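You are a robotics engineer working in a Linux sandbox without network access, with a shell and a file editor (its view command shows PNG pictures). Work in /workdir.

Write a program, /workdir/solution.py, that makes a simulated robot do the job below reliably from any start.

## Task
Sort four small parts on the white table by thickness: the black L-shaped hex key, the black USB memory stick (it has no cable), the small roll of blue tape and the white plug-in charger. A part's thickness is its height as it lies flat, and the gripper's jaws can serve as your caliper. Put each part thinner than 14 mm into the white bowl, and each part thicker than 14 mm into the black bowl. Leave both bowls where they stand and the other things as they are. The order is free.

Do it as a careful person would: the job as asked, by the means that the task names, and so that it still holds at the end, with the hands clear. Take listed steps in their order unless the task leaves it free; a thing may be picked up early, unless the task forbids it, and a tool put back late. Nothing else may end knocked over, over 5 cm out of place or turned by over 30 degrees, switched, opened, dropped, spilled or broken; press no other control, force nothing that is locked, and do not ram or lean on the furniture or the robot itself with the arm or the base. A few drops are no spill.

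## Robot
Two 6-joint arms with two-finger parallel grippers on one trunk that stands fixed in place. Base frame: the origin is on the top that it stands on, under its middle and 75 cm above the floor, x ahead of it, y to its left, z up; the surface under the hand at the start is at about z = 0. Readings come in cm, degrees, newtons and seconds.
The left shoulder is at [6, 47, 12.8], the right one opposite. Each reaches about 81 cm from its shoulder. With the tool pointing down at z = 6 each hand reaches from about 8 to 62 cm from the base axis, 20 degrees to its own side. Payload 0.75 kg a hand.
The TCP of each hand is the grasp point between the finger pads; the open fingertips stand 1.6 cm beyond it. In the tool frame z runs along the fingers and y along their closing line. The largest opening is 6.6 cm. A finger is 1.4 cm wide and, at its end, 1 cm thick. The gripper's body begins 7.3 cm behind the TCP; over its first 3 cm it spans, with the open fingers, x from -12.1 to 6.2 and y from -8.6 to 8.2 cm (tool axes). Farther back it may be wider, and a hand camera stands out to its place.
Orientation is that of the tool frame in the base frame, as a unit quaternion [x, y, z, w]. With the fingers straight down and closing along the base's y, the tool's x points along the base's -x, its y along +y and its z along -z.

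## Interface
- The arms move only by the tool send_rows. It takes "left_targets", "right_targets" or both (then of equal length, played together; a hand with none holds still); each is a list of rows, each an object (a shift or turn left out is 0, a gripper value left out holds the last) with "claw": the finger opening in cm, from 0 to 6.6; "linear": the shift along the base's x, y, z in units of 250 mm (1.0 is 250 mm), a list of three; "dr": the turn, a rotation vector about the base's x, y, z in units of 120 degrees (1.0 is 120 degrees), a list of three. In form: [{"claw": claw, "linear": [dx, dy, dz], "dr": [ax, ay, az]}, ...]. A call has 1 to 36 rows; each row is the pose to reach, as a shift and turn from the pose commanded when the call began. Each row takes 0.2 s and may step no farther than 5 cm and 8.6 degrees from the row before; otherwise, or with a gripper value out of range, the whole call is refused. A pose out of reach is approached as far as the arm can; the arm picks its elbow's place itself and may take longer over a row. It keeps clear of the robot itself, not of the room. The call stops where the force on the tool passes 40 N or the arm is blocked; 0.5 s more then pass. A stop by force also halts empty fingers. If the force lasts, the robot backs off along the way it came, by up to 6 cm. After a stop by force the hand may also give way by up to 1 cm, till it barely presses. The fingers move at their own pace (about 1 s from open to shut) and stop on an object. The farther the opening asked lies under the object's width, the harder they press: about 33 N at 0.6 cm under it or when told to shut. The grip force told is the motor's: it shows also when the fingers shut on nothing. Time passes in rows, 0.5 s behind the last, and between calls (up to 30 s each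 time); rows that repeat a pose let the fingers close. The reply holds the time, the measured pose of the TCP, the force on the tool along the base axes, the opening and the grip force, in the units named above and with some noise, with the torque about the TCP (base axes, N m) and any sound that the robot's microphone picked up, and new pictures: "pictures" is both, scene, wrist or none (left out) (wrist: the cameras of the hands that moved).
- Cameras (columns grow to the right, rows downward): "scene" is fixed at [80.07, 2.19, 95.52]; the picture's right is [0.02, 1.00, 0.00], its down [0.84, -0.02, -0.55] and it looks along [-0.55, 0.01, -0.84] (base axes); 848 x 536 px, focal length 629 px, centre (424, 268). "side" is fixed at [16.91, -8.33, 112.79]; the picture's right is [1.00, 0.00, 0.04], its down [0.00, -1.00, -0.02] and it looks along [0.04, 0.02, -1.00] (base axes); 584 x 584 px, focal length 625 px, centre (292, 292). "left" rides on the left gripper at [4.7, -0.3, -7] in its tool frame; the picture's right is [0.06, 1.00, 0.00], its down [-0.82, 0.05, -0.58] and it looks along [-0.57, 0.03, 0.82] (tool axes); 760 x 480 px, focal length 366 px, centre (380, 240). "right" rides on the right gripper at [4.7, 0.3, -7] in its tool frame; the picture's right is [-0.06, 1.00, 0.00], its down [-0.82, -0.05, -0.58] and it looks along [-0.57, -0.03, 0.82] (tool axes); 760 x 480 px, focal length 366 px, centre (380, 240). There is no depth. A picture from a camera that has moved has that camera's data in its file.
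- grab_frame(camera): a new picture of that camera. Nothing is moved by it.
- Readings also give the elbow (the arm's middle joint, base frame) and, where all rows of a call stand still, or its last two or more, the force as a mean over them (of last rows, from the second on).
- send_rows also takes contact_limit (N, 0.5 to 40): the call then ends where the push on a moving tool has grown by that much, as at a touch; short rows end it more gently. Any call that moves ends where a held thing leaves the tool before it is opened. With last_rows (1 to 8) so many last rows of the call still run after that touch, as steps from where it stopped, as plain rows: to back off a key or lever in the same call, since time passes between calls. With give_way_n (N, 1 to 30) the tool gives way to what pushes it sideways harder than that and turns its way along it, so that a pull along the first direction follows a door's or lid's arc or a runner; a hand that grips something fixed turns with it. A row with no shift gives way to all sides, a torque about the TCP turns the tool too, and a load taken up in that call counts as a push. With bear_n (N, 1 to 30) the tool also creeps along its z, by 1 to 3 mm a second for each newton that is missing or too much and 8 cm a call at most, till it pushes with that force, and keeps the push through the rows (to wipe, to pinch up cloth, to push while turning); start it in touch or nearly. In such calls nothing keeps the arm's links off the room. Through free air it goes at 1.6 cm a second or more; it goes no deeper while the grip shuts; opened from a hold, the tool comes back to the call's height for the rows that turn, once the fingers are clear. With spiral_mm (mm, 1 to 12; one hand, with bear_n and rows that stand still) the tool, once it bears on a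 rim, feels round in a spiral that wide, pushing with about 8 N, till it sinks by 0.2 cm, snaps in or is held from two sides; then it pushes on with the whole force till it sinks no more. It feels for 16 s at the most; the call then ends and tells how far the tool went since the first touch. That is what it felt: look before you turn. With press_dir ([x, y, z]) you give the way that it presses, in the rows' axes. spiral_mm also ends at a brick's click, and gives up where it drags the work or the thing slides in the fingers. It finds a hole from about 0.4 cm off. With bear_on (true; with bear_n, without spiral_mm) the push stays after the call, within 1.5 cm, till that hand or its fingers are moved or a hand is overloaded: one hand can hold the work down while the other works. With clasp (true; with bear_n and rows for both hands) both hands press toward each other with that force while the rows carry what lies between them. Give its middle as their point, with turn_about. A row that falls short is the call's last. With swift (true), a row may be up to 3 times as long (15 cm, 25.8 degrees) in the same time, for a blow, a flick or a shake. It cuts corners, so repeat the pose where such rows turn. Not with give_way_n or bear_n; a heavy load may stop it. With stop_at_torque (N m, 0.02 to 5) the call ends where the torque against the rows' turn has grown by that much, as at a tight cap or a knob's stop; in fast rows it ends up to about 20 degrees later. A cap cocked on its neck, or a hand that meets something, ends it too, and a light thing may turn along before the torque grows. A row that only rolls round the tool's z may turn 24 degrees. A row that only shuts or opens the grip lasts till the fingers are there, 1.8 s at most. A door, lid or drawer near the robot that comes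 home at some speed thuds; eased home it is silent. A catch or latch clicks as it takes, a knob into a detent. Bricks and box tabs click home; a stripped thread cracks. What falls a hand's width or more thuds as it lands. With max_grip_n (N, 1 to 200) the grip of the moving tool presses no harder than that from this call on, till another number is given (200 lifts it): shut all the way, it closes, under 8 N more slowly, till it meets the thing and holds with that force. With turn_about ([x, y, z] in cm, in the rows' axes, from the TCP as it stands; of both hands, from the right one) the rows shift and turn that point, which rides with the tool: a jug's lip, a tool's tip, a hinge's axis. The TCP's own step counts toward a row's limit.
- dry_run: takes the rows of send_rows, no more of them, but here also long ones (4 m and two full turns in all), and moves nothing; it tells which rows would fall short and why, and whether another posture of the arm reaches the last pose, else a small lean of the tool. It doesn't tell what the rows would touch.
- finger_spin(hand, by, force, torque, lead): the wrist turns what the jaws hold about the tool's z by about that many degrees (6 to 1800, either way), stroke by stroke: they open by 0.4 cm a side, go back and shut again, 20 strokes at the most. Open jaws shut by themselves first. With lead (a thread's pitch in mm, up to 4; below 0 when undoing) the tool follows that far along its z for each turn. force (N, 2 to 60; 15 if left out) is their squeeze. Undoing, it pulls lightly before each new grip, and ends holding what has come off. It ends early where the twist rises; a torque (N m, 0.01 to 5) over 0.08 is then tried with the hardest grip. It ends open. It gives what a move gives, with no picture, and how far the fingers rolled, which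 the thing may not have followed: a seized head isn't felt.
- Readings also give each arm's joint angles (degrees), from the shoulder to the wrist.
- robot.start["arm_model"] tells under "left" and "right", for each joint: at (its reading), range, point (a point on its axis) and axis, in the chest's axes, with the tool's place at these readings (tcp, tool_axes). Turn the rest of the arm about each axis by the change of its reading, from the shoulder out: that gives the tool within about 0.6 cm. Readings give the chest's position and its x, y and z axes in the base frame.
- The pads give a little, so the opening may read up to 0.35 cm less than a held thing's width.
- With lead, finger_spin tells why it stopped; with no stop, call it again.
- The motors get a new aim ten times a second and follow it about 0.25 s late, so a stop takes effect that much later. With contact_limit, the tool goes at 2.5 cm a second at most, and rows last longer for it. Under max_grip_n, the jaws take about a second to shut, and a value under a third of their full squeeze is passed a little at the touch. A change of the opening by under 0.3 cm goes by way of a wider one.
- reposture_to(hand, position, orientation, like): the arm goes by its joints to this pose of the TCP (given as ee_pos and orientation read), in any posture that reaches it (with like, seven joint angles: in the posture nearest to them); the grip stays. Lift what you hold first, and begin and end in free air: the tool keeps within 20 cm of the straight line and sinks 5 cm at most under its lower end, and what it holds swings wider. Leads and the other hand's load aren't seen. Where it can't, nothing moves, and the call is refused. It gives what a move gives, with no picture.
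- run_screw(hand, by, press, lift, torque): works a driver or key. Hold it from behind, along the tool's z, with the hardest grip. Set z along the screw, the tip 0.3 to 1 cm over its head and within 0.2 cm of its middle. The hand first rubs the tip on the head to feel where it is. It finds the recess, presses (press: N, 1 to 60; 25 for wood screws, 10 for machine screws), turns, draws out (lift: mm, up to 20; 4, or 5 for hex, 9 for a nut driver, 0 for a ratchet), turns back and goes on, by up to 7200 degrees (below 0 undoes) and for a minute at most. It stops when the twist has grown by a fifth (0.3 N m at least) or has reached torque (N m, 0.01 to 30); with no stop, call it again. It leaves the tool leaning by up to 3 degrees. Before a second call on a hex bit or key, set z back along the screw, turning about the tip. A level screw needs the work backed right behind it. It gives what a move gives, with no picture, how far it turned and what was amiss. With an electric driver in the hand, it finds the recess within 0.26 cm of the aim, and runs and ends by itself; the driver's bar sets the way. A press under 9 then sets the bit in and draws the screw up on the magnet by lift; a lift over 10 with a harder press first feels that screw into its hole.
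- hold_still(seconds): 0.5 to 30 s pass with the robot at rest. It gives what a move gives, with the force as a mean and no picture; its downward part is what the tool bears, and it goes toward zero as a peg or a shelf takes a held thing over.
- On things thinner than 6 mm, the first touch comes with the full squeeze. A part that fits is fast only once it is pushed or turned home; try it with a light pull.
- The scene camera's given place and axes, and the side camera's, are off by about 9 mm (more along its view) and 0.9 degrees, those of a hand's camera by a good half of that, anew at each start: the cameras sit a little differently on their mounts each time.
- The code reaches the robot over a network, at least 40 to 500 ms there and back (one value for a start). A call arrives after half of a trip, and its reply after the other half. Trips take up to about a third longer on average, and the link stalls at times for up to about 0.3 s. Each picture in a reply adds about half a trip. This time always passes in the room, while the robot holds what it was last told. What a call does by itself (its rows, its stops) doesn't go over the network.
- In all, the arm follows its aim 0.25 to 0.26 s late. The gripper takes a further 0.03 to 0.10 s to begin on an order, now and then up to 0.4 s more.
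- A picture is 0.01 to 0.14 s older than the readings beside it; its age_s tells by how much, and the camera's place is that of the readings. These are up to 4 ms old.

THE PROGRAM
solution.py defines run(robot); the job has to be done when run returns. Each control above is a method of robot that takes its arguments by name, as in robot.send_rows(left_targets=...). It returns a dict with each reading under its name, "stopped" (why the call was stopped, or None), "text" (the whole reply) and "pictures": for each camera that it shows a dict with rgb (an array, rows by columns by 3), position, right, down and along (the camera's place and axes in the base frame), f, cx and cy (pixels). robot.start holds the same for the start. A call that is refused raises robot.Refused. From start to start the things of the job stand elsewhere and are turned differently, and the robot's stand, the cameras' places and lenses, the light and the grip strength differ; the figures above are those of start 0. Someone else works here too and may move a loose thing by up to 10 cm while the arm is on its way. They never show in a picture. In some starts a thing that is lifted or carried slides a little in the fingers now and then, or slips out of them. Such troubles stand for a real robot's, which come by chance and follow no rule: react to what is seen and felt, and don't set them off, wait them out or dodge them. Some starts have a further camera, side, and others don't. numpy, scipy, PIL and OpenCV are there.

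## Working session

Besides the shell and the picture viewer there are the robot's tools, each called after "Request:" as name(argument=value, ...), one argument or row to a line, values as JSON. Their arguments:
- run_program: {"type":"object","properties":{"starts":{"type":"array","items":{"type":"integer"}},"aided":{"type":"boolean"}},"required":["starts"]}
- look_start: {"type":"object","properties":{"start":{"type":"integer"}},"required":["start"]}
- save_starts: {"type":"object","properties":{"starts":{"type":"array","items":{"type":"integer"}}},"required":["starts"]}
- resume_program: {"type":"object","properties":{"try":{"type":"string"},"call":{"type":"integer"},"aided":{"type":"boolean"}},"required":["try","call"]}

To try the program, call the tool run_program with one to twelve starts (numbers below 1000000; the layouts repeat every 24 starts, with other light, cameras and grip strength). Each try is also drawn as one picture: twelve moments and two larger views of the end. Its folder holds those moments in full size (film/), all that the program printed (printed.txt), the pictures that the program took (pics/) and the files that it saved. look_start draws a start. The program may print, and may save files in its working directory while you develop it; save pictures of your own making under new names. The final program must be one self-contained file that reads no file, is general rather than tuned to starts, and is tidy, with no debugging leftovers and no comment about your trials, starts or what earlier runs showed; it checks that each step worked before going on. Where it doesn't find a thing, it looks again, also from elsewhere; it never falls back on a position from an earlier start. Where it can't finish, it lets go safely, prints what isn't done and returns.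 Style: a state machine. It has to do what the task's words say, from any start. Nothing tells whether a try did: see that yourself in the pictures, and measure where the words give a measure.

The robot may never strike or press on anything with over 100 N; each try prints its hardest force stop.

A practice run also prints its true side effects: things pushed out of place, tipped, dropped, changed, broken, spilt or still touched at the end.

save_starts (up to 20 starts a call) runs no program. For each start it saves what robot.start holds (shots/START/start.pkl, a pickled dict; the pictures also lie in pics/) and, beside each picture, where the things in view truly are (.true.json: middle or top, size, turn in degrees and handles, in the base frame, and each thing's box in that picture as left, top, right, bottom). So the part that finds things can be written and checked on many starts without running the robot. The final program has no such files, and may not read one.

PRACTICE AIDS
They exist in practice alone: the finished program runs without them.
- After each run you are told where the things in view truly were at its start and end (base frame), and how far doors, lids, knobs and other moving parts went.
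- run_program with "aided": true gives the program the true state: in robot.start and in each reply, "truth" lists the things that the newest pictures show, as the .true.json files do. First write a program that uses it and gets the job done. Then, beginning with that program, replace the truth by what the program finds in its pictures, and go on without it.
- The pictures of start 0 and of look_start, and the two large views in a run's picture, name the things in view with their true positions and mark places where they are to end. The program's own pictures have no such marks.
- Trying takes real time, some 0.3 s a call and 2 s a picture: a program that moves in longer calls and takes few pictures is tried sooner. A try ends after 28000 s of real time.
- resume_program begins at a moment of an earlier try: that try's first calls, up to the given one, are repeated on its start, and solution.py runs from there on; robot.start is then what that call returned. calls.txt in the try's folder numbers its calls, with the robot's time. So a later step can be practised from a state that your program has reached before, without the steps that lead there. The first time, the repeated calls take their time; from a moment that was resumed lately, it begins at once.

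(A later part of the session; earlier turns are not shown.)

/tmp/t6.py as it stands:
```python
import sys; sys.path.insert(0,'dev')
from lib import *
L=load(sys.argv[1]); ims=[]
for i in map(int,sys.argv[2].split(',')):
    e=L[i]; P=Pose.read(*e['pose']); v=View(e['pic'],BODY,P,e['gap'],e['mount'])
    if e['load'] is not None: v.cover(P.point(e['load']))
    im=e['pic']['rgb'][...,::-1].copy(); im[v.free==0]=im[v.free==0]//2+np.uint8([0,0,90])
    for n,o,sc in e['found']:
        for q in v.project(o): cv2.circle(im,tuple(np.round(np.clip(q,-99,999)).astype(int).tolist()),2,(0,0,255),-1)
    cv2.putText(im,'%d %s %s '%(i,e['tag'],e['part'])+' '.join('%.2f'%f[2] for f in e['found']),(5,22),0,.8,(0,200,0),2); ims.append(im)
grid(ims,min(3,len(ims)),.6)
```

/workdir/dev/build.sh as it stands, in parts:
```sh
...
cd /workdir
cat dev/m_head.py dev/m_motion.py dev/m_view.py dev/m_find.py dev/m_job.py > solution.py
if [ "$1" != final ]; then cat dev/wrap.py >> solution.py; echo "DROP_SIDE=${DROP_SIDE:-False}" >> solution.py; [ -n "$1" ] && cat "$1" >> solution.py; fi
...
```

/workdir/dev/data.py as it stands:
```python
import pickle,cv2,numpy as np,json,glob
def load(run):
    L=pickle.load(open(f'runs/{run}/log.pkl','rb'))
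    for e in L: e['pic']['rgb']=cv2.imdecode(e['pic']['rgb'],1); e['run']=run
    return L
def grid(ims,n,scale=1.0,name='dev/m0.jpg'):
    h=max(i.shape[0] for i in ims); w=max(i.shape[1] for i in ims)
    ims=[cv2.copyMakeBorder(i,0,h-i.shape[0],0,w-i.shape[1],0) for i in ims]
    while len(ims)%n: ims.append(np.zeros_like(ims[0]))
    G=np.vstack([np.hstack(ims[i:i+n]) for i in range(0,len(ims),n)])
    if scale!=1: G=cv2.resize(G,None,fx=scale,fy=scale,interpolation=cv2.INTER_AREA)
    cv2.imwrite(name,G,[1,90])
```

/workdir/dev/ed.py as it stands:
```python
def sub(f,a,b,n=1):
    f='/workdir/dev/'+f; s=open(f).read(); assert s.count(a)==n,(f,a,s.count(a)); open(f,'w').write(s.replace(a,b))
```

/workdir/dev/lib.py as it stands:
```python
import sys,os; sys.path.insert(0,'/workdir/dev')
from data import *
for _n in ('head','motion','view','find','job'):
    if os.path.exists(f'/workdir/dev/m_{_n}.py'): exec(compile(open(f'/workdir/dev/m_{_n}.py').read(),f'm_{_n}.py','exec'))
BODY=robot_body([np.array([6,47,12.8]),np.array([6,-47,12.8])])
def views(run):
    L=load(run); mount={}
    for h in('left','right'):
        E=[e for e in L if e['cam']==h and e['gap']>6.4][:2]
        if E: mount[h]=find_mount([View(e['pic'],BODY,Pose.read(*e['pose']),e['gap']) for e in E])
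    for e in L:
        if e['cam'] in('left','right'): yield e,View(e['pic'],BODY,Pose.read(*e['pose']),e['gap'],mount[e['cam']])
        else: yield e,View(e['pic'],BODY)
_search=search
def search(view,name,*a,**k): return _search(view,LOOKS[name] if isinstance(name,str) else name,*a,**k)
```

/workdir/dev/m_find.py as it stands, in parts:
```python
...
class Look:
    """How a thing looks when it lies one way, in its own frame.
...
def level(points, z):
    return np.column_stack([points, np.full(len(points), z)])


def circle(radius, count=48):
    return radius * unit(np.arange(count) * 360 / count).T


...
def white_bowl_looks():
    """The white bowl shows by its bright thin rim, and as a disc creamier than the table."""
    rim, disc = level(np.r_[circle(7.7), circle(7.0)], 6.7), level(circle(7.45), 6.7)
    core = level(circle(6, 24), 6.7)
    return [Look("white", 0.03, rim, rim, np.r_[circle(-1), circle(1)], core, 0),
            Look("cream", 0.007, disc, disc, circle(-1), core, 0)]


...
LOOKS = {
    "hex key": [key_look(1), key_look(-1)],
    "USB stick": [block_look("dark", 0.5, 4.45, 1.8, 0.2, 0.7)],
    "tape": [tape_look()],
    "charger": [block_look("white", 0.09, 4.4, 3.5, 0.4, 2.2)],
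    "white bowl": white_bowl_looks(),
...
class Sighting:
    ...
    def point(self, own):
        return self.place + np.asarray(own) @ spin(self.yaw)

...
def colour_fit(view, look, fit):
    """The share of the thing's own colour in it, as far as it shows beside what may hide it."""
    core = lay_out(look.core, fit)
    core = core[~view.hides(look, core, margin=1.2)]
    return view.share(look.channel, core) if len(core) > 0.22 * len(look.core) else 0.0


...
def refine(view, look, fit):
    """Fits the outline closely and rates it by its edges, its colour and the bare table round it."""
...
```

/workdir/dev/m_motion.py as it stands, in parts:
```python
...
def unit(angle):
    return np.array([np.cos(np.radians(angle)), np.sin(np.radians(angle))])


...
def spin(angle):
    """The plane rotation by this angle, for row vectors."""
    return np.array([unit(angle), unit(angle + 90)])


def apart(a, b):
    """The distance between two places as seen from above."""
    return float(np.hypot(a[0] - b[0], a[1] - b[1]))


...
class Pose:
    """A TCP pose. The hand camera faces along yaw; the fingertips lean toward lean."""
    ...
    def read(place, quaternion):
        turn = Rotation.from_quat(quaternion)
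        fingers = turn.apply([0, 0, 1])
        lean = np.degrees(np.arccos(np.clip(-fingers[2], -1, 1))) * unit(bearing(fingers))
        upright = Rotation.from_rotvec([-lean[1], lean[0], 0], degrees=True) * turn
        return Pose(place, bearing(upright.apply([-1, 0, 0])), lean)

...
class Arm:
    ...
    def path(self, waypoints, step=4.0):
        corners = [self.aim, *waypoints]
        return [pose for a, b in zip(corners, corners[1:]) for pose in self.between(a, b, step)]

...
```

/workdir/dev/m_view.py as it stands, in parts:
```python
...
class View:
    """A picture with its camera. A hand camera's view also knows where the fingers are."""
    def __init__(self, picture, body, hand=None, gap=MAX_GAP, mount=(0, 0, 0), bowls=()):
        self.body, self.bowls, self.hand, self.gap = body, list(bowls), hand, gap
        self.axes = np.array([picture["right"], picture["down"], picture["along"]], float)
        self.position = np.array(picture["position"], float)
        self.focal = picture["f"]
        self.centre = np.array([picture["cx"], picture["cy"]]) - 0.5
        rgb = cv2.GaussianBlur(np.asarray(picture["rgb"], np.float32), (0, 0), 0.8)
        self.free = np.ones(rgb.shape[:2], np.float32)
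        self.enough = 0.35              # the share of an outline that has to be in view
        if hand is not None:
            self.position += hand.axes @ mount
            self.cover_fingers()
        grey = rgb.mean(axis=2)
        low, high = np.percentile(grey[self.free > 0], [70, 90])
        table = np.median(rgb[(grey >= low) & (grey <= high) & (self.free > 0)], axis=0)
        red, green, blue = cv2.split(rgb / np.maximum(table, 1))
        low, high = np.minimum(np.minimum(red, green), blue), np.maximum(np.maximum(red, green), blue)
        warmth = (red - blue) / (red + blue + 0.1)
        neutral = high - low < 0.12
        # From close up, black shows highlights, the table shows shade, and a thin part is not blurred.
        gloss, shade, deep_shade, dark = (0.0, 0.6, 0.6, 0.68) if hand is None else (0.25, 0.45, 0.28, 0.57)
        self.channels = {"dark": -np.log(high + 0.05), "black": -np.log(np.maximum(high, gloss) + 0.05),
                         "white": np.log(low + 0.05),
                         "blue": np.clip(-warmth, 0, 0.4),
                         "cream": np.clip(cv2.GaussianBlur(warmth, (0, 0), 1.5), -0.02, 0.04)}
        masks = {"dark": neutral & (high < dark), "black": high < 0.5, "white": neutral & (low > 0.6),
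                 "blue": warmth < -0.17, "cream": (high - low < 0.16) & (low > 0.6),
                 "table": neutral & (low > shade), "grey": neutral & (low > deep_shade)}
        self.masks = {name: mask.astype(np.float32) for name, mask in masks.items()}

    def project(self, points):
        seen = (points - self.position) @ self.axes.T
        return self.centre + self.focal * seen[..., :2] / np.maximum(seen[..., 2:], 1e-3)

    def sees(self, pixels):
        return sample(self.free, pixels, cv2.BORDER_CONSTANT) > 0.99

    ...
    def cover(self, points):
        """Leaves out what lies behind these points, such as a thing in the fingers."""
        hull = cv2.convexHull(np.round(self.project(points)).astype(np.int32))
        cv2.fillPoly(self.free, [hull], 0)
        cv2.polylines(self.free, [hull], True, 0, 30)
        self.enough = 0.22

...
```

```bash
cd /workdir; cat > /tmp/t8.py <<'E'
import sys; sys.path.insert(0,'dev')
from lib import *
from collections import defaultdict
R=defaultdict(list)
for run in sorted(glob.glob('runs/02[345]_*'))[:28]:
    L=pickle.load(open(run+'/log.pkl','rb'))
    for e in L:
        if e['load'] is None or e['cam'] not in('left','right') or e['tag']!='carry': continue
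        if len(R[e['part']])>=14: continue
        e['pic']['rgb']=cv2.imdecode(e['pic']['rgb'],1)
        P=Pose.read(*e['pose']); v=View(e['pic'],BODY,P,e['gap'],e['mount']); v.cover(P.point(e['load']))
        up=Pose(P.place,P.yaw)
        r=8.5 if e['part'] in('tape','charger') else 7.45
        out=np.zeros((3,6,5))
        for a,h in enumerate((16,20,24)):
            for b,ah in enumerate((-2,0,2,4,6,8)):
                for c,sd in enumerate((0,4,-4,8,-8)):
                    pts=level(P.place[:2]+np.array([ah,sd])@spin(P.yaw)+circle(r),6.8-(h-P.place[2]))
                    tool=(pts-up.place)@up.axes
                    out[a,b,c]=v.sees(v.project(P.point(tool))).mean()
        R[e['part']].append(out)
np.set_printoptions(precision=2,linewidth=150)
for p,o in R.items():
    o=np.array(o); print(p,len(o),'rows: ahead -2..8; cols side 0,4,-4,8,-8 for h=16|20|24 (25th percentile)')
    q=np.percentile(o,25,axis=0); print(np.hstack([np.c_[q[a],np.full(6,np.nan)] for a in range(3)]))
E
OMP_NUM_THREADS=1 python3 /tmp/t8.py
```

```text
charger 14 rows: ahead -2..8; cols side 0,4,-4,8,-8 for h=16|20|24 (25th percentile)
[[0.27 0.25 0.23 0.15 0.15  nan 0.31 0.27 0.27 0.28 0.26  nan 0.3  0.32 0.32 0.36 0.34  nan]
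 [0.25 0.25 0.25 0.13 0.13  nan 0.32 0.27 0.27 0.26 0.26  nan 0.35 0.32 0.3  0.32 0.31  nan]
 [0.29 0.27 0.25 0.17 0.15  nan 0.34 0.29 0.29 0.28 0.28  nan 0.38 0.33 0.3  0.32 0.32  nan]
 [0.38 0.34 0.31 0.31 0.26  nan 0.4  0.34 0.3  0.34 0.32  nan 0.44 0.38 0.36 0.38 0.34  nan]
 [0.45 0.38 0.38 0.38 0.4   nan 0.44 0.35 0.38 0.35 0.38  nan 0.5  0.4  0.42 0.41 0.44  nan]
 [0.4  0.36 0.35 0.35 0.35  nan 0.34 0.27 0.28 0.29 0.33  nan 0.42 0.32 0.33 0.32 0.35  nan]]
tape 14 rows: ahead -2..8; cols side 0,4,-4,8,-8 for h=16|20|24 (25th percentile)
[[0.19 0.21 0.19 0.15 0.17  nan 0.23 0.25 0.23 0.21 0.23  nan 0.27 0.26 0.25 0.23 0.23  nan]
 [0.19 0.21 0.19 0.15 0.15  nan 0.23 0.23 0.25 0.26 0.26  nan 0.26 0.26 0.27 0.23 0.25  nan]
 [0.21 0.23 0.21 0.19 0.17  nan 0.23 0.25 0.26 0.29 0.27  nan 0.27 0.29 0.27 0.26 0.27  nan]
 [0.29 0.33 0.3  0.31 0.28  nan 0.27 0.31 0.29 0.34 0.31  nan 0.3  0.33 0.33 0.32 0.31  nan]
 [0.33 0.35 0.38 0.31 0.31  nan 0.31 0.33 0.35 0.34 0.38  nan 0.36 0.36 0.4  0.36 0.38  nan]
 [0.25 0.18 0.15 0.21 0.21  nan 0.25 0.17 0.09 0.19 0.23  nan 0.27 0.25 0.21 0.17 0.19  nan]]
USB stick 14 rows: ahead -2..8; cols side 0,4,-4,8,-8 for h=16|20|24 (25th percentile)
[[0.33 0.3  0.31 0.23 0.21  nan 0.42 0.34 0.35 0.44 0.38  nan 0.4  0.42 0.42 0.5  0.5   nan]
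 [0.33 0.31 0.32 0.23 0.22  nan 0.4  0.34 0.36 0.33 0.34  nan 0.48 0.4  0.42 0.44 0.4   nan]
 [0.36 0.35 0.38 0.29 0.32  nan 0.42 0.38 0.44 0.33 0.38  nan 0.5  0.4  0.44 0.4  0.42  nan]
 [0.58 0.46 0.5  0.44 0.4   nan 0.54 0.48 0.54 0.48 0.44  nan 0.61 0.54 0.56 0.52 0.51  nan]
 [0.5  0.4  0.44 0.4  0.35  nan 0.46 0.38 0.38 0.42 0.38  nan 0.52 0.44 0.46 0.46 0.42  nan]
 [0.31 0.38 0.31 0.36 0.35  nan 0.4  0.29 0.29 0.35 0.31  nan 0.44 0.33 0.31 0.4  0.34  nan]]
hex key 14 rows: ahead -2..8; cols side 0,4,-4,8,-8 for h=16|20|24 (25th percentile)
[[0.26 0.21 0.27 0.17 0.17  nan 0.28 0.28 0.34 0.32 0.3   nan 0.31 0.32 0.31 0.31 0.34  nan]
 [0.31 0.21 0.29 0.19 0.18  nan 0.28 0.26 0.31 0.23 0.28  nan 0.31 0.33 0.29 0.33 0.35  nan]
 [0.31 0.25 0.25 0.25 0.26  nan 0.29 0.29 0.27 0.27 0.29  nan 0.33 0.33 0.29 0.3  0.35  nan]
 [0.36 0.36 0.31 0.38 0.29  nan 0.38 0.4  0.34 0.41 0.34  nan 0.42 0.46 0.38 0.41 0.4   nan]
 [0.24 0.31 0.22 0.34 0.24  nan 0.26 0.33 0.25 0.38 0.24  nan 0.29 0.38 0.29 0.4  0.24  nan]
 [0.17 0.23 0.14 0.29 0.22  nan 0.19 0.23 0.18 0.32 0.22  nan 0.23 0.3  0.21 0.35 0.22  nan]]
```

```bash
cd /workdir; cat > /tmp/t9.py <<'E'
import sys; sys.path.insert(0,'dev')
from lib import *
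NM={'white bowl':'cereal bowl','black bowl':'takeout bowl'}
S=[]
for run in sorted(glob.glob('runs/02[3-9]_*')+glob.glob('runs/030_*')):
    try: L=pickle.load(open(run+'/log.pkl','rb'))
    except Exception: continue
    for e in L:
        if e['load'] is None or e['cam'] not in('left','right') or e['tag'] not in('carry','seize'): continue
        e['run']=run[5:]; e['truth']={k:v for k,v in e['truth'].items() if 'bowl' in k}; S.append(e)
pickle.dump(S,open('/tmp/loaded.pkl','wb')); print(len(S))
E
OMP_NUM_THREADS=1 python3 /tmp/t9.py
cat > dev/ev_loaded.py <<'E'
from lib import *
NM={'white bowl':'cereal bowl','black bowl':'takeout bowl'}
S=pickle.load(open('/tmp/loaded.pkl','rb')); n=0; bad=0
for e in S:
    name='black bowl' if e['part'] in('tape','charger') else 'white bowl'
    P=Pose.read(*e['pose']); b=np.array(e['truth'][NM[name]]['centre'][:2]); rel=(b-P.place[:2])@spin(-P.yaw)
    if P.place[2]>20 or np.linalg.norm(rel-[4,0])>7: continue
    pic=dict(e['pic'],rgb=cv2.imdecode(e['pic']['rgb'],1))
    v=View(pic,BODY,P,e['gap'],e['mount']); v.cover(P.point(e['load']))
    f=search(v,name,P.place[:2]+4*unit(P.yaw),(16,16)); n+=1
    if not f or not f[0].plain or apart(f[0].place,b)>3:
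        bad+=1
        t=[refine(v,l,np.r_[b,0,1]) for l in LOOKS[name]]
        print(e['run'],e['i'],e['part'],'rel',rel.round(1),'found',['%.2f s%.2f e%.1f'%(x.score,x.seen,apart(x.place,b)) for x in f[:2]],'at truth',['%.2f s%.2f e%.1f c%.2f'%(x.score,x.seen,apart(x.place,b),colour_fit(v,x.look,np.r_[x.place,0,1])) for x in t])
print(bad,'of',n)
E
OMP_NUM_THREADS=1 python3 dev/ev_loaded.py
```

```text
252
025_start120 16 tape rel [ 3.6 -0.7] found [] at truth ['0.76 s0.17 e0.9 c1.00']
025_start120 18 tape rel [ 3.1 -0.7] found [] at truth ['0.66 s0.15 e0.6 c1.00']
027_start120 16 tape rel [ 3.9 -0.6] found [] at truth ['0.57 s0.12 e0.3 c1.00']
027_start120 18 tape rel [ 3.5 -0.7] found [] at truth ['0.66 s0.15 e0.6 c1.00']
028_start120 21 tape rel [ 3.7 -0.8] found [] at truth ['0.66 s0.15 e0.5 c1.00']
029_start120 22 tape rel [ 3.8 -0.8] found [] at truth ['0.76 s0.17 e0.5 c1.00']
030_start120 22 tape rel [ 3.8 -0.6] found [] at truth ['0.76 s0.17 e0.5 c1.00']
030_start122 15 charger rel [4.4 0.4] found ['0.73 s0.60 e0.8', '0.56 s0.33 e1.1'] at truth ['0.84 s0.52 e0.6 c1.00']
030_start128 25 USB stick rel [ 4.5 -0.9] found ['1.00 s0.23 e14.8', '0.88 s0.33 e2.6'] at truth ['0.65 s0.53 e0.9 c0.67', '0.64 s0.50 e1.0 c1.00']
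030_start128 51 hex key rel [ 5.6 -0.8] found ['0.65 s0.29 e3.8', '0.64 s0.27 e4.7'] at truth ['0.50 s0.17 e0.8 c1.00', '0.50 s0.25 e1.0 c1.00']
030_start128 52 hex key rel [ 5.4 -3.1] found ['0.59 s0.17 e3.7', '0.44 s0.19 e3.7'] at truth ['0.32 s0.20 e0.3 c1.00', '0.43 s0.23 e1.1 c1.00']
030_start128 55 hex key rel [4.3 0.2] found ['0.72 s0.29 e3.6', '0.76 s0.17 e3.7'] at truth ['0.78 s0.23 e0.7 c0.80', '0.76 s0.21 e1.0 c1.00']
030_start129 57 hex key rel [ 6.5 -1.3] found [] at truth ['0.00 s0.10 e0.4 c1.00', '0.73 s0.23 e0.7 c0.00']
030_start129 60 hex key rel [6.5 0.3] found [] at truth ['0.55 s0.15 e0.8 c1.00', '0.57 s0.19 e0.9 c1.00']
030_start129 63 hex key rel [ 5.6 -0.9] found ['0.38 s0.27 e12.7', '0.33 s0.28 e12.4'] at truth ['0.46 s0.15 e0.4 c1.00', '0.80 s0.21 e0.9 c1.00']
15 of 243
```

```bash
cd /workdir; OMP_NUM_THREADS=1 python3 /tmp/t6.py 025_start120 16,17,18,19,20,21; grep -v '^      #' runs/025_start120/trace.txt | sed -n '/CARRY tape/,/CONFIRM tape/p'; cp dev/m0.jpg dev/m1.jpg;  OMP_NUM_THREADS=1 python3 /tmp/t6.py 030_start128 25,26,51,52,55,56
```

```text
CARRY tape #112 t126
    p16 wrist black bowl: 
    p17 wrist black bowl: [L0 1.00 s0.23 e[0.1, 1.3]]
    p18 wrist black bowl: 
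    p20 fixed black bowl: [L0 0.82 s1.00 e[-2.3, 0.0]] [L0 0.81 s1.00 e[-2.5, 0.0]]
    p20 fixed black bowl: [L0 0.69 s1.00 e[-0.4, -0.8]] [L0 0.53 s1.00 e[-0.5, -2.7]]
    p21 wrist black bowl: [L0 1.00 s0.33 e[0.0, 0.5]]
RELEASE tape #127 t138
CONFIRM tape #133 t146
```

View /workdir/dev/m0.jpg

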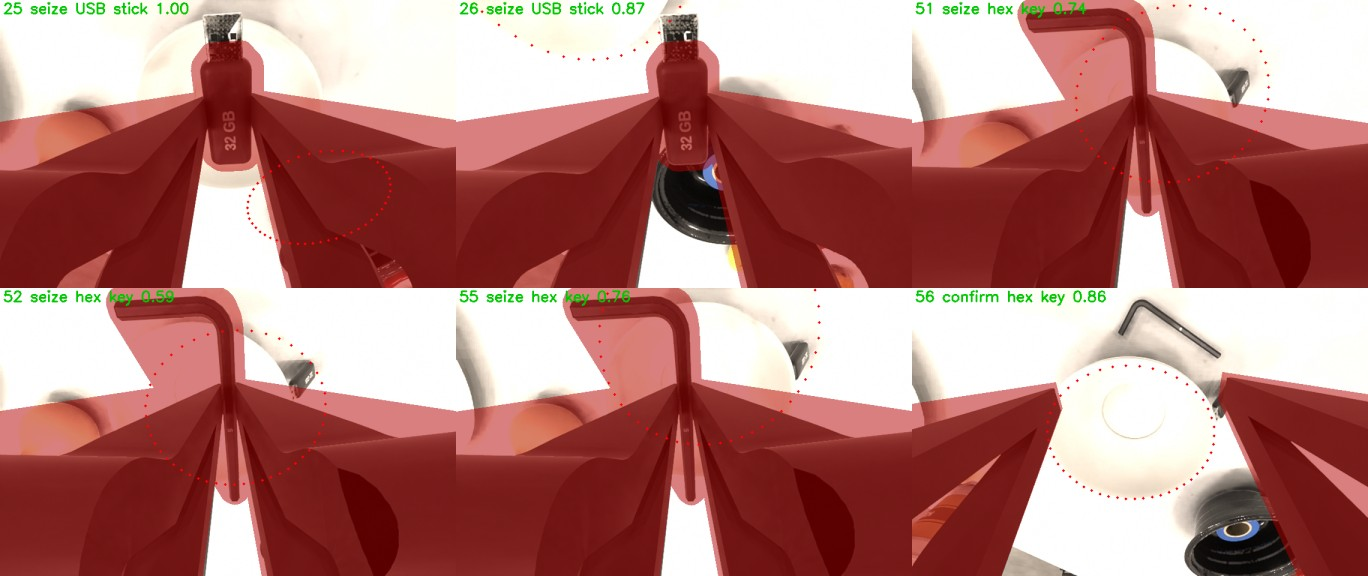

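```bash
cd /workdir; ls runs | tr '\n' ' ' | cut -c1-3000; echo; OMP_NUM_THREADS=1 python3 - <<'E'
import sys; sys.path.insert(0,'dev')
import pickle,glob,numpy as np
for run in sorted(glob.glob('runs/0[012]*')):
    if run[5:8] in('026','027','028','029','030'): continue
    try: L=pickle.load(open(run+'/log.pkl','rb'))
    except Exception: continue
    last={}; prev=None
    for e in L:
        for n in ('cereal bowl','takeout bowl'):
            t=e.get('truth',{}).get(n)
            if not t: continue
            c=np.array(t['centre'])
            if n in last and np.linalg.norm(c-last[n][0])>2: print(run[5:],'p%d'%e['i'],e.get('tag'),e.get('part'),'(prev',last[n][1],'):',n,last[n][0][:2],'->',c[:2], 'hand',np.round(e['pose'][0]).tolist() if 'pose' in e else '')
            last[n]=(c,(e['i'],e.get('tag')))
E
```

```text
003_start0 004_start3 005_start30 005_start33 005_start4 005_start5 006_start30 006_start4 007_start0 007_start5 008_start5 009_start0 009_start21 009_start4 009_start5 010_start4 011_start4 012_start4 013_start10 013_start13 013_start14 013_start18 013_start22 013_start4 014_start10 015_start1 015_start10 015_start11 015_start2 015_start6 015_start7 015_start8 015_start9 016_start12 016_start15 016_start16 016_start17 017_start19 018_start19 018_start20 018_start23 019_start12 019_start19 019_start20 019_start3 020_start3 021_start3 022_start0 022_start20 022_start3 022_start7 023_start100 023_start101 023_start102 023_start103 023_start104 023_start105 023_start106 023_start107 023_start96 023_start97 023_start98 023_start99 024_start108 024_start109 024_start110 024_start111 024_start112 024_start113 024_start114 024_start115 024_start116 024_start117 024_start118 024_start119 025_start118 025_start120 025_start121 025_start122 026_start118 026_start120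 026_start121 026_start122 027_start118 027_start120 027_start121 027_start122 028_start118 028_start120 028_start121 028_start122 029_start120 029_start122 029_start123 029_start124 029_start125 029_start126 030_start120 030_start122 030_start123 030_start127 030_start128 030_start129 
Traceback (most recent call last):
  File "<stdin>", line 10, in <module>
AttributeError: 'tuple' object has no attribute 'get'
```

```bash
cd /workdir; OMP_NUM_THREADS=1 python3 - <<'E'
import sys; sys.path.insert(0,'dev')
import pickle,glob,numpy as np
for run in sorted(glob.glob('runs/0[012]*')):
    if run[5:8] in('026','027','028','029','030') or run[5:8]<'012': continue
    try: L=pickle.load(open(run+'/log.pkl','rb'))
    except Exception: continue
    last={}; prev=None
    for e in L:
        if not isinstance(e,dict): break
        for n in ('cereal bowl','takeout bowl','hex key','usb stick','insulating tape','usb charger'):
            t=e.get('truth',{}).get(n)
            if not t: continue
            c=np.array(t['centre'])
            if n in last and np.linalg.norm(c-last[n][0])>3 and ('bowl' in n or (abs(c[2]-last[n][0][2])<.15 and c[2]<1.25 and e['tag'] in('approach','find','survey','feel_top'))): print(run[5:],'p%d'%e['i'],e.get('tag'),e.get('part'),'(prev',last[n][1],'):',n,last[n][0][:2],'->',c[:2], 'hand',np.round(e['pose'][0]).tolist() if 'pose' in e else '')
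            last[n]=(c,(e['i'],e.get('tag')))
E
```

```text
013_start14 p28 approach USB stick (prev (27, 'approach') ): usb stick [ 20.6 -22.1] -> [ 25.1 -28.5] hand [20.0, -22.0, 5.0]
013_start14 p39 find hex key (prev (38, 'approach') ): hex key [ 13.6 -35.7] -> [ 14.7 -30.6] hand [15.0, -37.0, 16.0]
013_start4 p23 approach USB stick (prev (22, 'approach') ): usb stick [ 12.6 -21.3] -> [ 10.8 -28.2] hand [14.0, -24.0, 9.0]
015_start1 p8 approach charger (prev (7, 'approach') ): usb charger [27.  15.6] -> [23.9 20.8] hand [27.0, 17.0, 7.0]
015_start8 p14 approach tape (prev (13, 'approach') ): insulating tape [12.2 -6.3] -> [16.9  0.5] hand [15.0, -6.0, 6.0]
015_start8 p31 find hex key (prev (30, 'approach') ): hex key [ 25.8 -35.1] -> [ 29.2 -34.6] hand [22.0, -35.0, 16.0]
016_start16 p10 find charger (prev (9, 'feel_top') ): usb charger [15.1 17. ] -> [25.5 10.4] hand [15.0, 22.0, 16.0]
016_start16 p14 find charger (prev (13, 'approach') ): usb charger [25.5 10.4] -> [28.4  3.4] hand [24.0, 15.0, 16.0]
016_start16 p24 find tape (prev (23, 'feel_top') ): insulating tape [27.  -3.9] -> [33.8 -5.6] hand [27.0, 2.0, 15.0]
016_start16 p27 find tape (prev (26, 'approach') ): insulating tape [33.8 -5.6] -> [28.2 -5.9] hand [29.0, -2.0, 15.0]
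016_start16 p39 find USB stick (prev (38, 'approach') ): usb stick [17.3 -6.1] -> [21.9 -5.2] hand [15.0, -10.0, 16.0]
016_start16 p47 find hex key (prev (46, 'approach') ): hex key [ 15.7 -15.6] -> [  9.2 -10.7] hand [16.0, -19.0, 16.0]
017_start19 p17 find tape (prev (16, 'approach') ): usb charger [20.   7.2] -> [20.9  1.8] hand [10.0, 10.0, 14.0]
018_start23 p9 find charger (prev (8, 'find') ): usb charger [11.1  1. ] -> [5.5 0.5] hand [8.0, 3.0, 16.0]
018_start23 p28 find USB stick (prev (27, 'find') ): usb stick [ 13.7 -13.7] -> [ 4.5 -4.7] hand [5.0, -8.0, 17.0]
018_start23 p37 find hex key (prev (36, 'find') ): hex key [ 18.6 -31.9] -> [ 12.3 -39.1] hand [13.0, -39.0, 17.0]
018_start23 p40 find hex key (prev (39, 'approach') ): hex key [ 12.3 -39.1] -> [ 15.4 -34.3] hand [12.0, -37.0, 17.0]
019_start12 p9 find charger (prev (8, 'find') ): usb charger [22.6 10.5] -> [16.9 14.6] hand [11.0, 9.0, 16.0]
019_start12 p19 find tape (prev (18, 'find') ): insulating tape [27.  -0.2] -> [8.5 0.3] hand [11.0, 3.0, 16.0]
019_start19 p9 find charger (prev (8, 'find') ): usb charger [23.9 18.4] -> [11.8 36.3] hand [13.0, 36.0, 17.0]
019_start19 p12 find charger (prev (11, 'approach') ): usb charger [11.8 36.3] -> [15. 31.] hand [14.0, 34.0, 17.0]
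019_start19 p21 find tape (prev (20, 'find') ): insulating tape [10.6  6.6] -> [4.9 2.7] hand [9.0, 10.0, 16.0]
019_start20 p9 find charger (prev (8, 'find') ): usb charger [12.3 21.8] -> [ 9.3 34.2] hand [9.0, 35.0, 17.0]
019_start20 p12 find charger (prev (11, 'approach') ): usb charger [ 9.3 34.2] -> [10.5 28.3] hand [9.0, 32.0, 17.0]
019_start20 p35 find hex key (prev (34, 'find') ): hex key [  5.8 -20.6] -> [  5.  -33.1] hand [6.0, -34.0, 16.0]
019_start3 p9 find charger (prev (8, 'find') ): usb charger [13.3  5.2] -> [6.3 2.5] hand [10.0, 7.0, 16.0]
019_start3 p25 find USB stick (prev (24, 'find') ): usb stick [ 12.4 -19. ] -> [ 4.5 -6.6] hand [6.0, -14.0, 17.0]
019_start3 p30 find USB stick (prev (29, 'approach') ): usb stick [ 4.5 -6.6] -> [  9.4 -10.7] hand [9.0, -16.0, 16.0]
019_start3 p39 find hex key (prev (38, 'find') ): hex key [ 13.6 -27.7] -> [ 10.4 -37. ] hand [10.0, -35.0, 17.0]
022_start0 p9 find charger (prev (8, 'find') ): usb charger [22.4 -5.9] -> [ 6.  -2.6] hand [10.0, -6.0, 16.0]
022_start0 p12 find charger (prev (11, 'approach') ): usb charger [ 6.  -2.6] -> [12.2 -2.7] hand [13.0, -6.0, 15.0]
022_start0 p21 find tape (prev (20, 'find') ): insulating tape [  5.9 -12.7] -> [ 2.8 -6.8] hand [4.0, -14.0, 16.0]
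022_start0 p30 find USB stick (prev (29, 'find') ): hex key [ 17.6 -36.8] -> [ 12.9 -42.3] hand [9.0, -35.0, 17.0]
022_start0 p30 find USB stick (prev (29, 'find') ): usb stick [ 12.7 -24.9] -> [ 10.2 -36.6] hand [9.0, -35.0, 17.0]
022_start0 p33 find USB stick (prev (32, 'approach') ): usb stick [ 10.2 -36.6] -> [ 11.1 -30.9] hand [9.0, -33.0, 17.0]
022_start20 p9 find charger (prev (8, 'find') ): usb charger [12.3 21.8] -> [ 9.4 33.8] hand [9.0, 34.0, 17.0]
022_start20 p12 find charger (prev (11, 'approach') ): usb charger [ 9.4 33.8] -> [10.6 27.7] hand [9.0, 32.0, 17.0]
022_start20 p22 find tape (prev (21, 'approach') ): insulating tape [19.6  4.1] -> [20.  -1.2] hand [19.0, 8.0, 16.0]
022_start3 p9 find charger (prev (8, 'find') ): usb charger [13.3  5.2] -> [6.3 2.5] hand [10.0, 7.0, 16.0]
022_start3 p21 find tape (prev (20, 'find') ): insulating tape [24.2  0.1] -> [5.4 0.2] hand [10.0, 4.0, 16.0]
022_start3 p30 find USB stick (prev (29, 'find') ): usb stick [ 12.4 -19. ] -> [ 4.5 -6.2] hand [6.0, -14.0, 17.0]
022_start3 p34 find USB stick (prev (33, 'approach') ): usb stick [ 4.5 -6.2] -> [  9.3 -10.1] hand [9.0, -15.0, 16.0]
022_start3 p43 find hex key (prev (42, 'find') ): hex key [ 13.6 -27.7] -> [ 10.4 -37.1] hand [10.0, -35.0, 17.0]
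022_start7 p9 find charger (prev (8, 'find') ): usb charger [22.6 16.3] -> [12.3 34.8] hand [12.0, 36.0, 17.0]
022_start7 p12 find charger (prev (11, 'approach') ): usb charger [12.3 34.8] -> [15.3 29.6] hand [14.0, 33.0, 17.0]
023_start103 p8 approach charger (prev (7, 'approach') ): usb charger [22.6 16.3] -> [17.  23.5] hand [22.0, 18.0, 8.0]
023_start105 p20 approach USB stick (prev (19, 'approach') ): usb stick [ 18.1 -25. ] -> [ 23.5 -26. ] hand [18.0, -23.0, 5.0]
023_start97 p8 approach charger (prev (7, 'approach') ): usb charger [27.  15.6] -> [22. 23.] hand [27.0, 17.0, 8.0]
024_start110 p26 approach hex key (prev (25, 'approach') ): hex key [ 13.6 -35.7] -> [  9.4 -31.4] hand [18.0, -37.0, 5.0]
024_start113 p8 approach charger (prev (7, 'approach') ): usb charger [13.5 22.1] -> [ 7.1 23.5] hand [14.0, 21.0, 7.0]
024_start114 p8 approach charger (prev (7, 'approach') ): usb charger [9.6 6.4] -> [8.4 0.5] hand [10.0, 9.0, 7.0]
024_start114 p12 find charger (prev (11, 'approach') ): usb charger [8.4 0.5] -> [13.1  4.7] hand [13.0, 11.0, 16.0]
024_start115 p8 approach charger (prev (7, 'approach') ): usb charger [23.9 18.4] -> [24.2 23.8] hand [25.0, 19.0, 7.0]
024_start118 p27 find hex key (prev (26, 'approach') ): hex key [ 15.9 -36.1] -> [ 19.9 -35.8] hand [15.0, -36.0, 16.0]
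025_start118 p6 find charger (prev (5, 'survey') ): takeout bowl [42.5  1. ] -> [36.4 -1.4] hand [18.0, 9.0, 15.0]
025_start121 p8 approach charger (prev (7, 'approach') ): usb charger [27.  15.6] -> [24.5 22.4] hand [27.0, 17.0, 7.0]
```

```bash
cd /workdir; OMP_NUM_THREADS=1 python3 - <<'E'
import sys; sys.path.insert(0,'dev')
from lib import *
S=pickle.load(open('/tmp/loaded.pkl','rb')); seen={}
for e in S:
    k=(e['run'].split('_')[1],e['cam'])
    im=cv2.imdecode(e['pic']['rgb'],1)[:150]
    seen.setdefault(k,[]).append((im.min(2)>=252).mean())
print({k:round(float(np.median(v)),2) for k,v in seen.items() if np.median(v)>0.03},len(seen))
L=load('030_start128'); im=L[56]['pic']['rgb']
for n,(x,y) in dict(bowl=(370,270),bowl2=(300,170),bowl3=(440,200),shadow=(380,95),shadow2=(480,120),table=(150,40)).items(): print(n,im[y-3:y+4,x-3:x+4].reshape(-1,3).mean(0).round())
ims=[]
for i in (25,51,55,56):
    e=L[i]; P=Pose.read(*e['pose']); v=View(e['pic'],BODY,P,e['gap'],e['mount'])
    ims.append(cv2.cvtColor(np.uint8((v.channels['cream']+.02)/.06*255),cv2.COLOR_GRAY2BGR))
for i in (25,51,55,56):
    e=L[i]; P=Pose.read(*e['pose']); v=View(e['pic'],BODY,P,e['gap'],e['mount'])
    ims.append(cv2.cvtColor(np.uint8(np.clip((v.channels['white']+.3)/.4,0,1)*255),cv2.COLOR_GRAY2BGR))
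grid(ims,4,.45)
E
```

```text
{('start103', 'left'): 0.24, ('start108', 'left'): 0.15, ('start108', 'right'): 0.14, ('start112', 'left'): 0.23, ('start120', 'left'): 0.17, ('start128', 'right'): 0.59} 63
bowl [255. 255. 249.]
bowl2 [255. 255. 242.]
bowl3 [255. 255. 255.]
shadow [208. 193. 178.]
shadow2 [244. 229. 213.]
table [255. 255. 255.]
```

View /workdir/dev/m0.jpg

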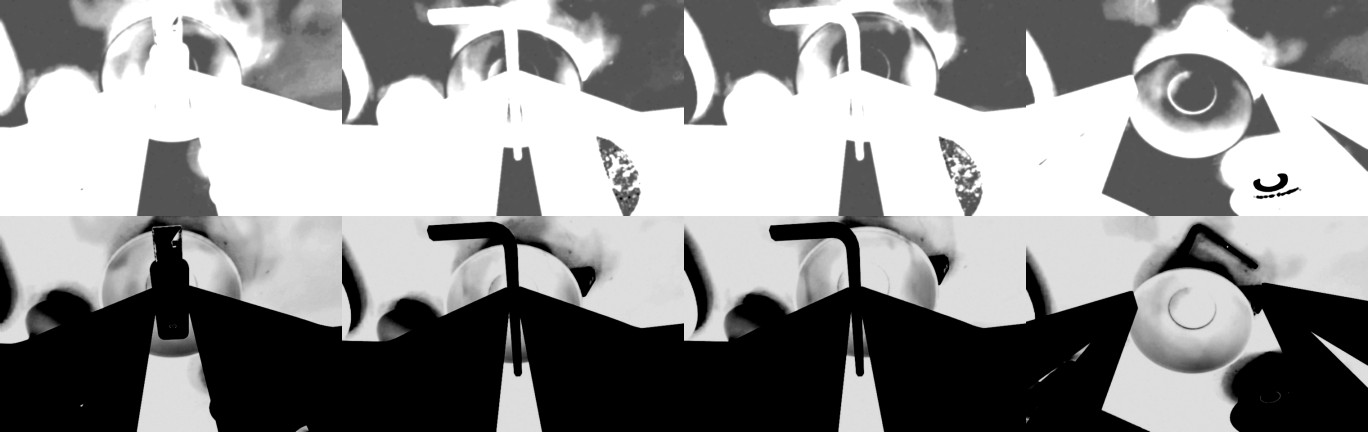

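```bash
cd /workdir; cat > /tmp/t10.py <<'E'
import sys; sys.path.insert(0,'dev')
from lib import *
S=[]
for run in sorted(glob.glob('runs/02[3-59]_*')+glob.glob('runs/030_*')):
    try: L=pickle.load(open(run+'/log.pkl','rb'))
    except Exception: continue
    k=0
    for e in L:
        if e['cam'] not in('left','right') or 'cereal bowl' not in e['truth']: continue
        P=Pose.read(*e['pose']); b=np.array(e['truth']['cereal bowl']['centre'][:2]); rel=(b-P.place[:2])@spin(-P.yaw)
        if not 13<P.place[2]<20 or np.linalg.norm(rel-[4,0])>6: continue
        if e['load'] is None:
            k+=1
            if k>1 and '128' not in run: continue
        e['run']=run[5:]; e['truth']={k:v for k,v in e['truth'].items() if 'bowl' in k}; S.append(e)
pickle.dump(S,open('/tmp/white.pkl','wb')); print(len(S))
E
OMP_NUM_THREADS=1 python3 /tmp/t10.py
cat > dev/ev_white.py <<'E'
from lib import *
import lib
S=pickle.load(open('/tmp/white.pkl','rb')); R=[]
def edge_look(step,a=7.75,b=7.05):
    rim=level(np.r_[circle(a),circle(b)],6.7)
    return Look('edge',step,rim,rim,np.r_[circle(-1),circle(1)],level(circle(6,24),6.7),0)
LK=LOOKS['white bowl'][:2]+[edge_look(s) for s in (0.003,0.006)]
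for e in S[int(sys.argv[1])::2]:
    P=Pose.read(*e['pose']); b=np.array(e['truth']['cereal bowl']['centre'][:2])
    pic=dict(e['pic'],rgb=cv2.imdecode(e['pic']['rgb'],1))
    v=View(pic,BODY,P,e['gap'],e['mount'])
    if e['load'] is not None: v.cover(P.point(e['load']))
    v.channels['edge']=np.minimum(np.hypot(*np.gradient(cv2.GaussianBlur(v.channels['white'],(0,0),1.0))),0.03); v.masks['edge']=v.masks['white']
    r=[]
    for l in LK:
        f=search(v,[l],P.place[:2]+4*unit(P.yaw),(16,16))
        r.append([(x.score,x.seen,*(x.place-b)) for x in f])
    R.append((e['run'],e['i'],e['load'] is not None,r))
pickle.dump(R,open('/tmp/white%s.out'%sys.argv[1],'wb'))
E
cat > /tmp/t11.py <<'E'
import pickle,numpy as np
R=pickle.load(open('/tmp/white0.out','rb'))+pickle.load(open('/tmp/white1.out','rb'))
for loaded in (False,True):
  for k in range(len(R[0][3])):
    t=[];f=[]
    for run,i,l,r in R:
        if l!=loaded: continue
        t.append(max([x[0] for x in r[k] if np.hypot(*x[2:])<2.3],default=0)); f.append(max([x[0] for x in r[k] if np.hypot(*x[2:])>=2.3],default=0))
    t=np.array(t);f=np.array(f)
    print(loaded,k,len(t),'true pct',np.percentile(t,[0,5,15,50]).round(2),'false pct',np.percentile(f,[50,85,95,100]).round(2),'false>true',(f>t).sum(),'true>.74',(t>.74).sum())
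for run,i,l,r in sorted(R):
    if '128' in run or '129' in run: print(run,i,l,['%.2f e%.1f'%(x[0][0],np.hypot(*x[0][2:])) if x else '-' for x in r])
E
export OMP_NUM_THREADS=1; python3 dev/ev_white.py 0 & python3 dev/ev_white.py 1; wait; python3 /tmp/t11.py
```

```text
146
False 0 43 true pct [0.   0.41 0.82 0.91] false pct [0.51 0.55 0.58 0.61] false>true 4 true>.74 38
False 1 43 true pct [0.82 0.85 0.88 0.96] false pct [0.41 0.55 0.65 0.78] false>true 0 true>.74 43
False 2 43 true pct [0.54 0.65 0.97 1.  ] false pct [0.56 0.69 0.75 0.87] false>true 3 true>.74 40
False 3 43 true pct [0.54 0.65 0.97 1.  ] false pct [0.48 0.6  0.67 0.81] false>true 2 true>.74 40
True 0 103 true pct [0.   0.   0.15 0.83] false pct [0.   0.62 0.66 0.7 ] false>true 3 true>.74 78
True 1 103 true pct [0.   0.   0.85 0.97] false pct [0.49 0.75 0.84 1.  ] false>true 8 true>.74 96
True 2 103 true pct [0.   0.83 0.95 1.  ] false pct [0.78 0.87 0.92 0.98] false>true 2 true>.74 100
True 3 103 true pct [0.   0.76 0.94 1.  ] false pct [0.61 0.76 0.86 0.95] false>true 1 true>.74 98
030_start128 4 False ['0.48 e4.7', '0.95 e0.9', '0.64 e4.3', '0.61 e1.0']
030_start128 25 True ['0.65 e1.1', '1.00 e14.8', '0.85 e0.9', '0.85 e0.9']
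030_start128 29 True ['0.49 e1.0', '0.82 e1.0', '0.89 e1.0', '0.85 e0.9']
030_start128 30 False ['0.53 e15.4', '0.94 e0.9', '0.76 e16.4', '0.74 e16.4']
030_start128 51 True ['-', '0.65 e3.8', '0.71 e1.1', '0.71 e1.1']
030_start128 52 True ['-', '0.59 e3.7', '-', '-']
030_start128 55 True ['0.61 e1.4', '0.72 e3.6', '0.97 e0.9', '0.80 e1.1']
030_start128 56 False ['0.54 e5.7', '0.85 e1.1', '0.80 e0.8', '0.79 e0.8']
030_start128 61 True ['0.74 e1.1', '0.86 e1.1', '0.90 e0.9', '0.87 e0.9']
030_start128 62 False ['0.51 e16.2', '0.90 e1.0', '0.87 e8.8', '0.81 e16.3']
030_start129 4 False ['0.88 e1.3', '0.85 e1.3', '1.00 e0.9', '1.00 e1.0']
030_start129 28 True ['0.83 e1.2', '0.85 e0.9', '1.00 e0.9', '1.00 e0.9']
030_start129 34 True ['0.88 e1.1', '0.97 e1.1', '1.00 e0.9', '1.00 e0.8']
030_start129 39 True ['0.83 e1.4', '1.00 e1.0', '1.00 e1.2', '1.00 e1.2']
030_start129 56 True ['0.39 e12.4', '0.78 e2.2', '0.80 e0.5', '0.45 e14.2']
030_start129 57 True ['-', '-', '-', '-']
030_start129 60 True ['-', '-', '0.85 e13.6', '-']
030_start129 63 True ['0.33 e12.4', '0.38 e12.7', '0.80 e0.9', '0.76 e1.0']
```

```bash
cd /workdir; cat dev/ev_fixed.py; sed -i 's/for s in (0.003,0.006)/for s in (0.006,0.009,0.013)/; s/LOOKS\[.white bowl.\]\[:2\]+/[]+/' dev/ev_white.py; sed -i 's/,0.03); v.masks/,0.05); v.masks/' dev/ev_white.py; export OMP_NUM_THREADS=1; python3 dev/ev_white.py 0 & python3 dev/ev_white.py 1; wait; python3 /tmp/t11.py
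```

```text
from lib import *
import time
N={'hex key':'hex key','USB stick':'usb stick','tape':'insulating tape','charger':'usb charger','white bowl':'cereal bowl','black bowl':'takeout bowl'}
def tpos(n,t):
    c=np.array(t['centre'][:2]); off={'hex key':[0,-1.5],'USB stick':[-.65,0],'charger':[-.75,0]}.get(n,[0,0])
    return c+np.array(off)@spin(t['yaw'])
if __name__=='__main__':
  res={n:[] for n in N}; t0=time.time()
  kinds=sys.argv[3].split(',') if len(sys.argv)>3 else list(N)
  for s in range(int(sys.argv[1]),int(sys.argv[2])):
    st=pickle.load(open(f'shots/{s}/start.pkl','rb'))
    T={t['name']:t for c in('scene','side') for t in json.load(open(f'shots/{s}/pics/000_{c}.true.json'))['things']}
    for c in('scene','side'):
        v=View(st['pictures'][c],BODY)
        for n in kinds:
            S=search(v,n,(29,-2),(35,48))
            p=tpos(n,T[N[n]]); good=[x for x in S if np.linalg.norm(x.place-p)<5]; bad=[x for x in S if np.linalg.norm(x.place-p)>=5]
            res[n].append((s,c,good[0].score if good else 0,bad[0].score if bad else 0,np.linalg.norm(good[0].place-p) if good else 0,bad[0].place.round() if bad else None))
  print(time.time()-t0)
  for n in kinds:
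    r=res[n]; g=np.array([x[2] for x in r]); b=np.array([x[3] for x in r]); e=np.array([x[4] for x in r])
    print(n,'true',np.percentile(g,[0,10,25,50]).round(2),'false',np.percentile(b,[50,75,90,100]).round(2),'err',np.percentile(e,[50,90,100]).round(1))
    print('   ',[(x[0],x[1],round(x[2],2),round(x[3],2),x[5].tolist() if x[5] is not None else None) for x in r if x[2]<x[3]+.05 or x[2]<.6])
False 0 43 true pct [0.54 0.68 0.98 1.  ] false pct [0.51 0.59 0.68 0.79] false>true 2 true>.74 40
False 1 43 true pct [0.54 0.64 0.97 0.99] false pct [0.45 0.56 0.68 0.83] false>true 2 true>.74 40
False 2 43 true pct [0.53 0.64 0.97 0.99] false pct [0.41 0.51 0.66 0.78] false>true 2 true>.74 40
True 0 103 true pct [0.   0.84 0.96 1.  ] false pct [0.65 0.81 0.89 1.  ] false>true 0 true>.74 101
True 1 103 true pct [0.   0.83 0.95 1.  ] false pct [0.57 0.75 0.84 1.  ] false>true 0 true>.74 99
True 2 103 true pct [0.   0.   0.93 0.99] false pct [0.   0.65 0.76 1.  ] false>true 0 true>.74 95
030_start128 4 False ['0.61 e1.0', '0.61 e0.9', '0.63 e0.9']
030_start128 25 True ['0.87 e0.8', '0.87 e0.8', '0.86 e0.8']
030_start128 29 True ['0.83 e1.0', '0.83 e0.9', '0.74 e0.9']
030_start128 30 False ['0.67 e0.9', '0.70 e16.5', '0.67 e16.5']
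030_start128 51 True ['0.74 e0.9', '0.73 e0.9', '-']
030_start128 52 True ['-', '-', '-']
030_start128 55 True ['0.96 e0.9', '0.98 e0.9', '0.77 e1.0']
030_start128 56 False ['0.79 e0.8', '0.77 e0.8', '0.75 e0.8']
030_start128 61 True ['0.87 e0.9', '0.85 e0.9', '0.83 e0.8']
030_start128 62 False ['0.77 e16.2', '0.83 e16.3', '0.78 e16.3']
030_start129 4 False ['1.00 e1.0', '1.00 e1.0', '0.99 e1.0']
030_start129 28 True ['1.00 e0.9', '1.00 e0.9', '1.00 e0.7']
030_start129 34 True ['1.00 e0.8', '1.00 e0.7', '0.99 e0.7']
030_start129 39 True ['1.00 e1.2', '1.00 e1.2', '1.00 e1.1']
030_start129 56 True ['0.76 e0.8', '-', '-']
030_start129 57 True ['-', '-', '-']
030_start129 60 True ['0.85 e1.0', '0.85 e1.0', '-']
030_start129 63 True ['0.76 e1.0', '0.79 e0.9', '-']
```

```bash
cd /workdir/dev; export OMP_NUM_THREADS=1; cp m_job.py old_job4.py; cp m_find.py old_find4.py; cp m_view.py old_view4.py; cd ..; python3 dev/ev_fixed.py 0 40 'white bowl'; cd dev; python3 - <<'E'
from ed import sub
sub('m_view.py','''        self.channels = {"dark": -np.log(high + 0.05), "black": -np.log(np.maximum(high, gloss) + 0.05),
                         "white": np.log(low + 0.05),
                         "blue": np.clip(-warmth, 0, 0.4),
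''','''        white = np.log(low + 0.05)
        self.channels = {"dark": -np.log(high + 0.05), "black": -np.log(np.maximum(high, gloss) + 0.05),
                         "white": white, "blue": np.clip(-warmth, 0, 0.4),
                         "edge": np.minimum(np.hypot(*np.gradient(cv2.GaussianBlur(white, (0, 0), 1))), 0.05),
''')
sub('m_view.py','''                 "table": neutral & (low > shade), "grey": neutral & (low > deep_shade)}
''','''                 "table": neutral & (low > shade), "grey": neutral & (low > deep_shade)}
        masks["edge"] = masks["white"]
''')
sub('m_find.py','''    """The white bowl shows by its bright thin rim, and as a disc creamier than the table."""
    rim, disc = level(np.r_[circle(7.7), circle(7.0)], 6.7), level(circle(7.45), 6.7)''','''    """The white bowl shows by its sharp rim, and as a disc creamier than the table."""
    rim, disc = level(np.r_[circle(7.75), circle(7.05)], 6.7), level(circle(7.45), 6.7)''')
sub('m_find.py','Look("white", 0.03, rim, rim,','Look("edge", 0.008, rim, rim,')
E
cd ..; python3 dev/ev_fixed.py 0 40 'white bowl'
```

```text
41.925532579422
white bowl true [0.   0.75 0.82 0.88] false [0.47 0.57 0.63 0.93] err [1.1 2.7 4.8]
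    [(0, 'scene', 0.98, 0.93, [64.0, -29.0]), (6, 'scene', 0.47, 0.54, [-2.0, -4.0]), (11, 'side', 0.45, 0.48, [40.0, 35.0]), (14, 'scene', 0.37, 0.51, [25.0, 41.0]), (16, 'side', 0, 0.46, [1.0, -1.0]), (17, 'scene', 0.68, 0.68, [29.0, -9.0]), (29, 'scene', 0.57, 0.68, [24.0, -3.0])]
19.685073137283325
white bowl true [0.36 0.77 0.89 0.94] false [0.62 0.77 0.89 1.  ] err [1.2 2.8 4.6]
    [(1, 'side', 0.77, 0.77, [61.0, -38.0]), (2, 'side', 0.86, 0.89, [54.0, -38.0]), (6, 'scene', 0.5, 0.86, [57.0, -42.0]), (6, 'side', 0.92, 0.99, [64.0, -37.0]), (7, 'side', 0.88, 0.94, [54.0, -37.0]), (9, 'side', 1.0, 1.0, [59.0, -43.0]), (11, 'side', 0.49, 0.53, [43.0, 31.0]), (12, 'side', 0.95, 0.94, [63.0, -39.0]), (14, 'scene', 0.59, 0.51, [25.0, 41.0]), (16, 'side', 0.36, 0.36, [12.0, -26.0]), (20, 'scene', 0.77, 0.94, [49.0, -42.0]), (25, 'side', 0.58, 0.8, [60.0, -38.0]), (29, 'scene', 0.58, 0.68, [24.0, -3.0]), (31, 'scene', 0.82, 0.79, [55.0, -41.0])]
```

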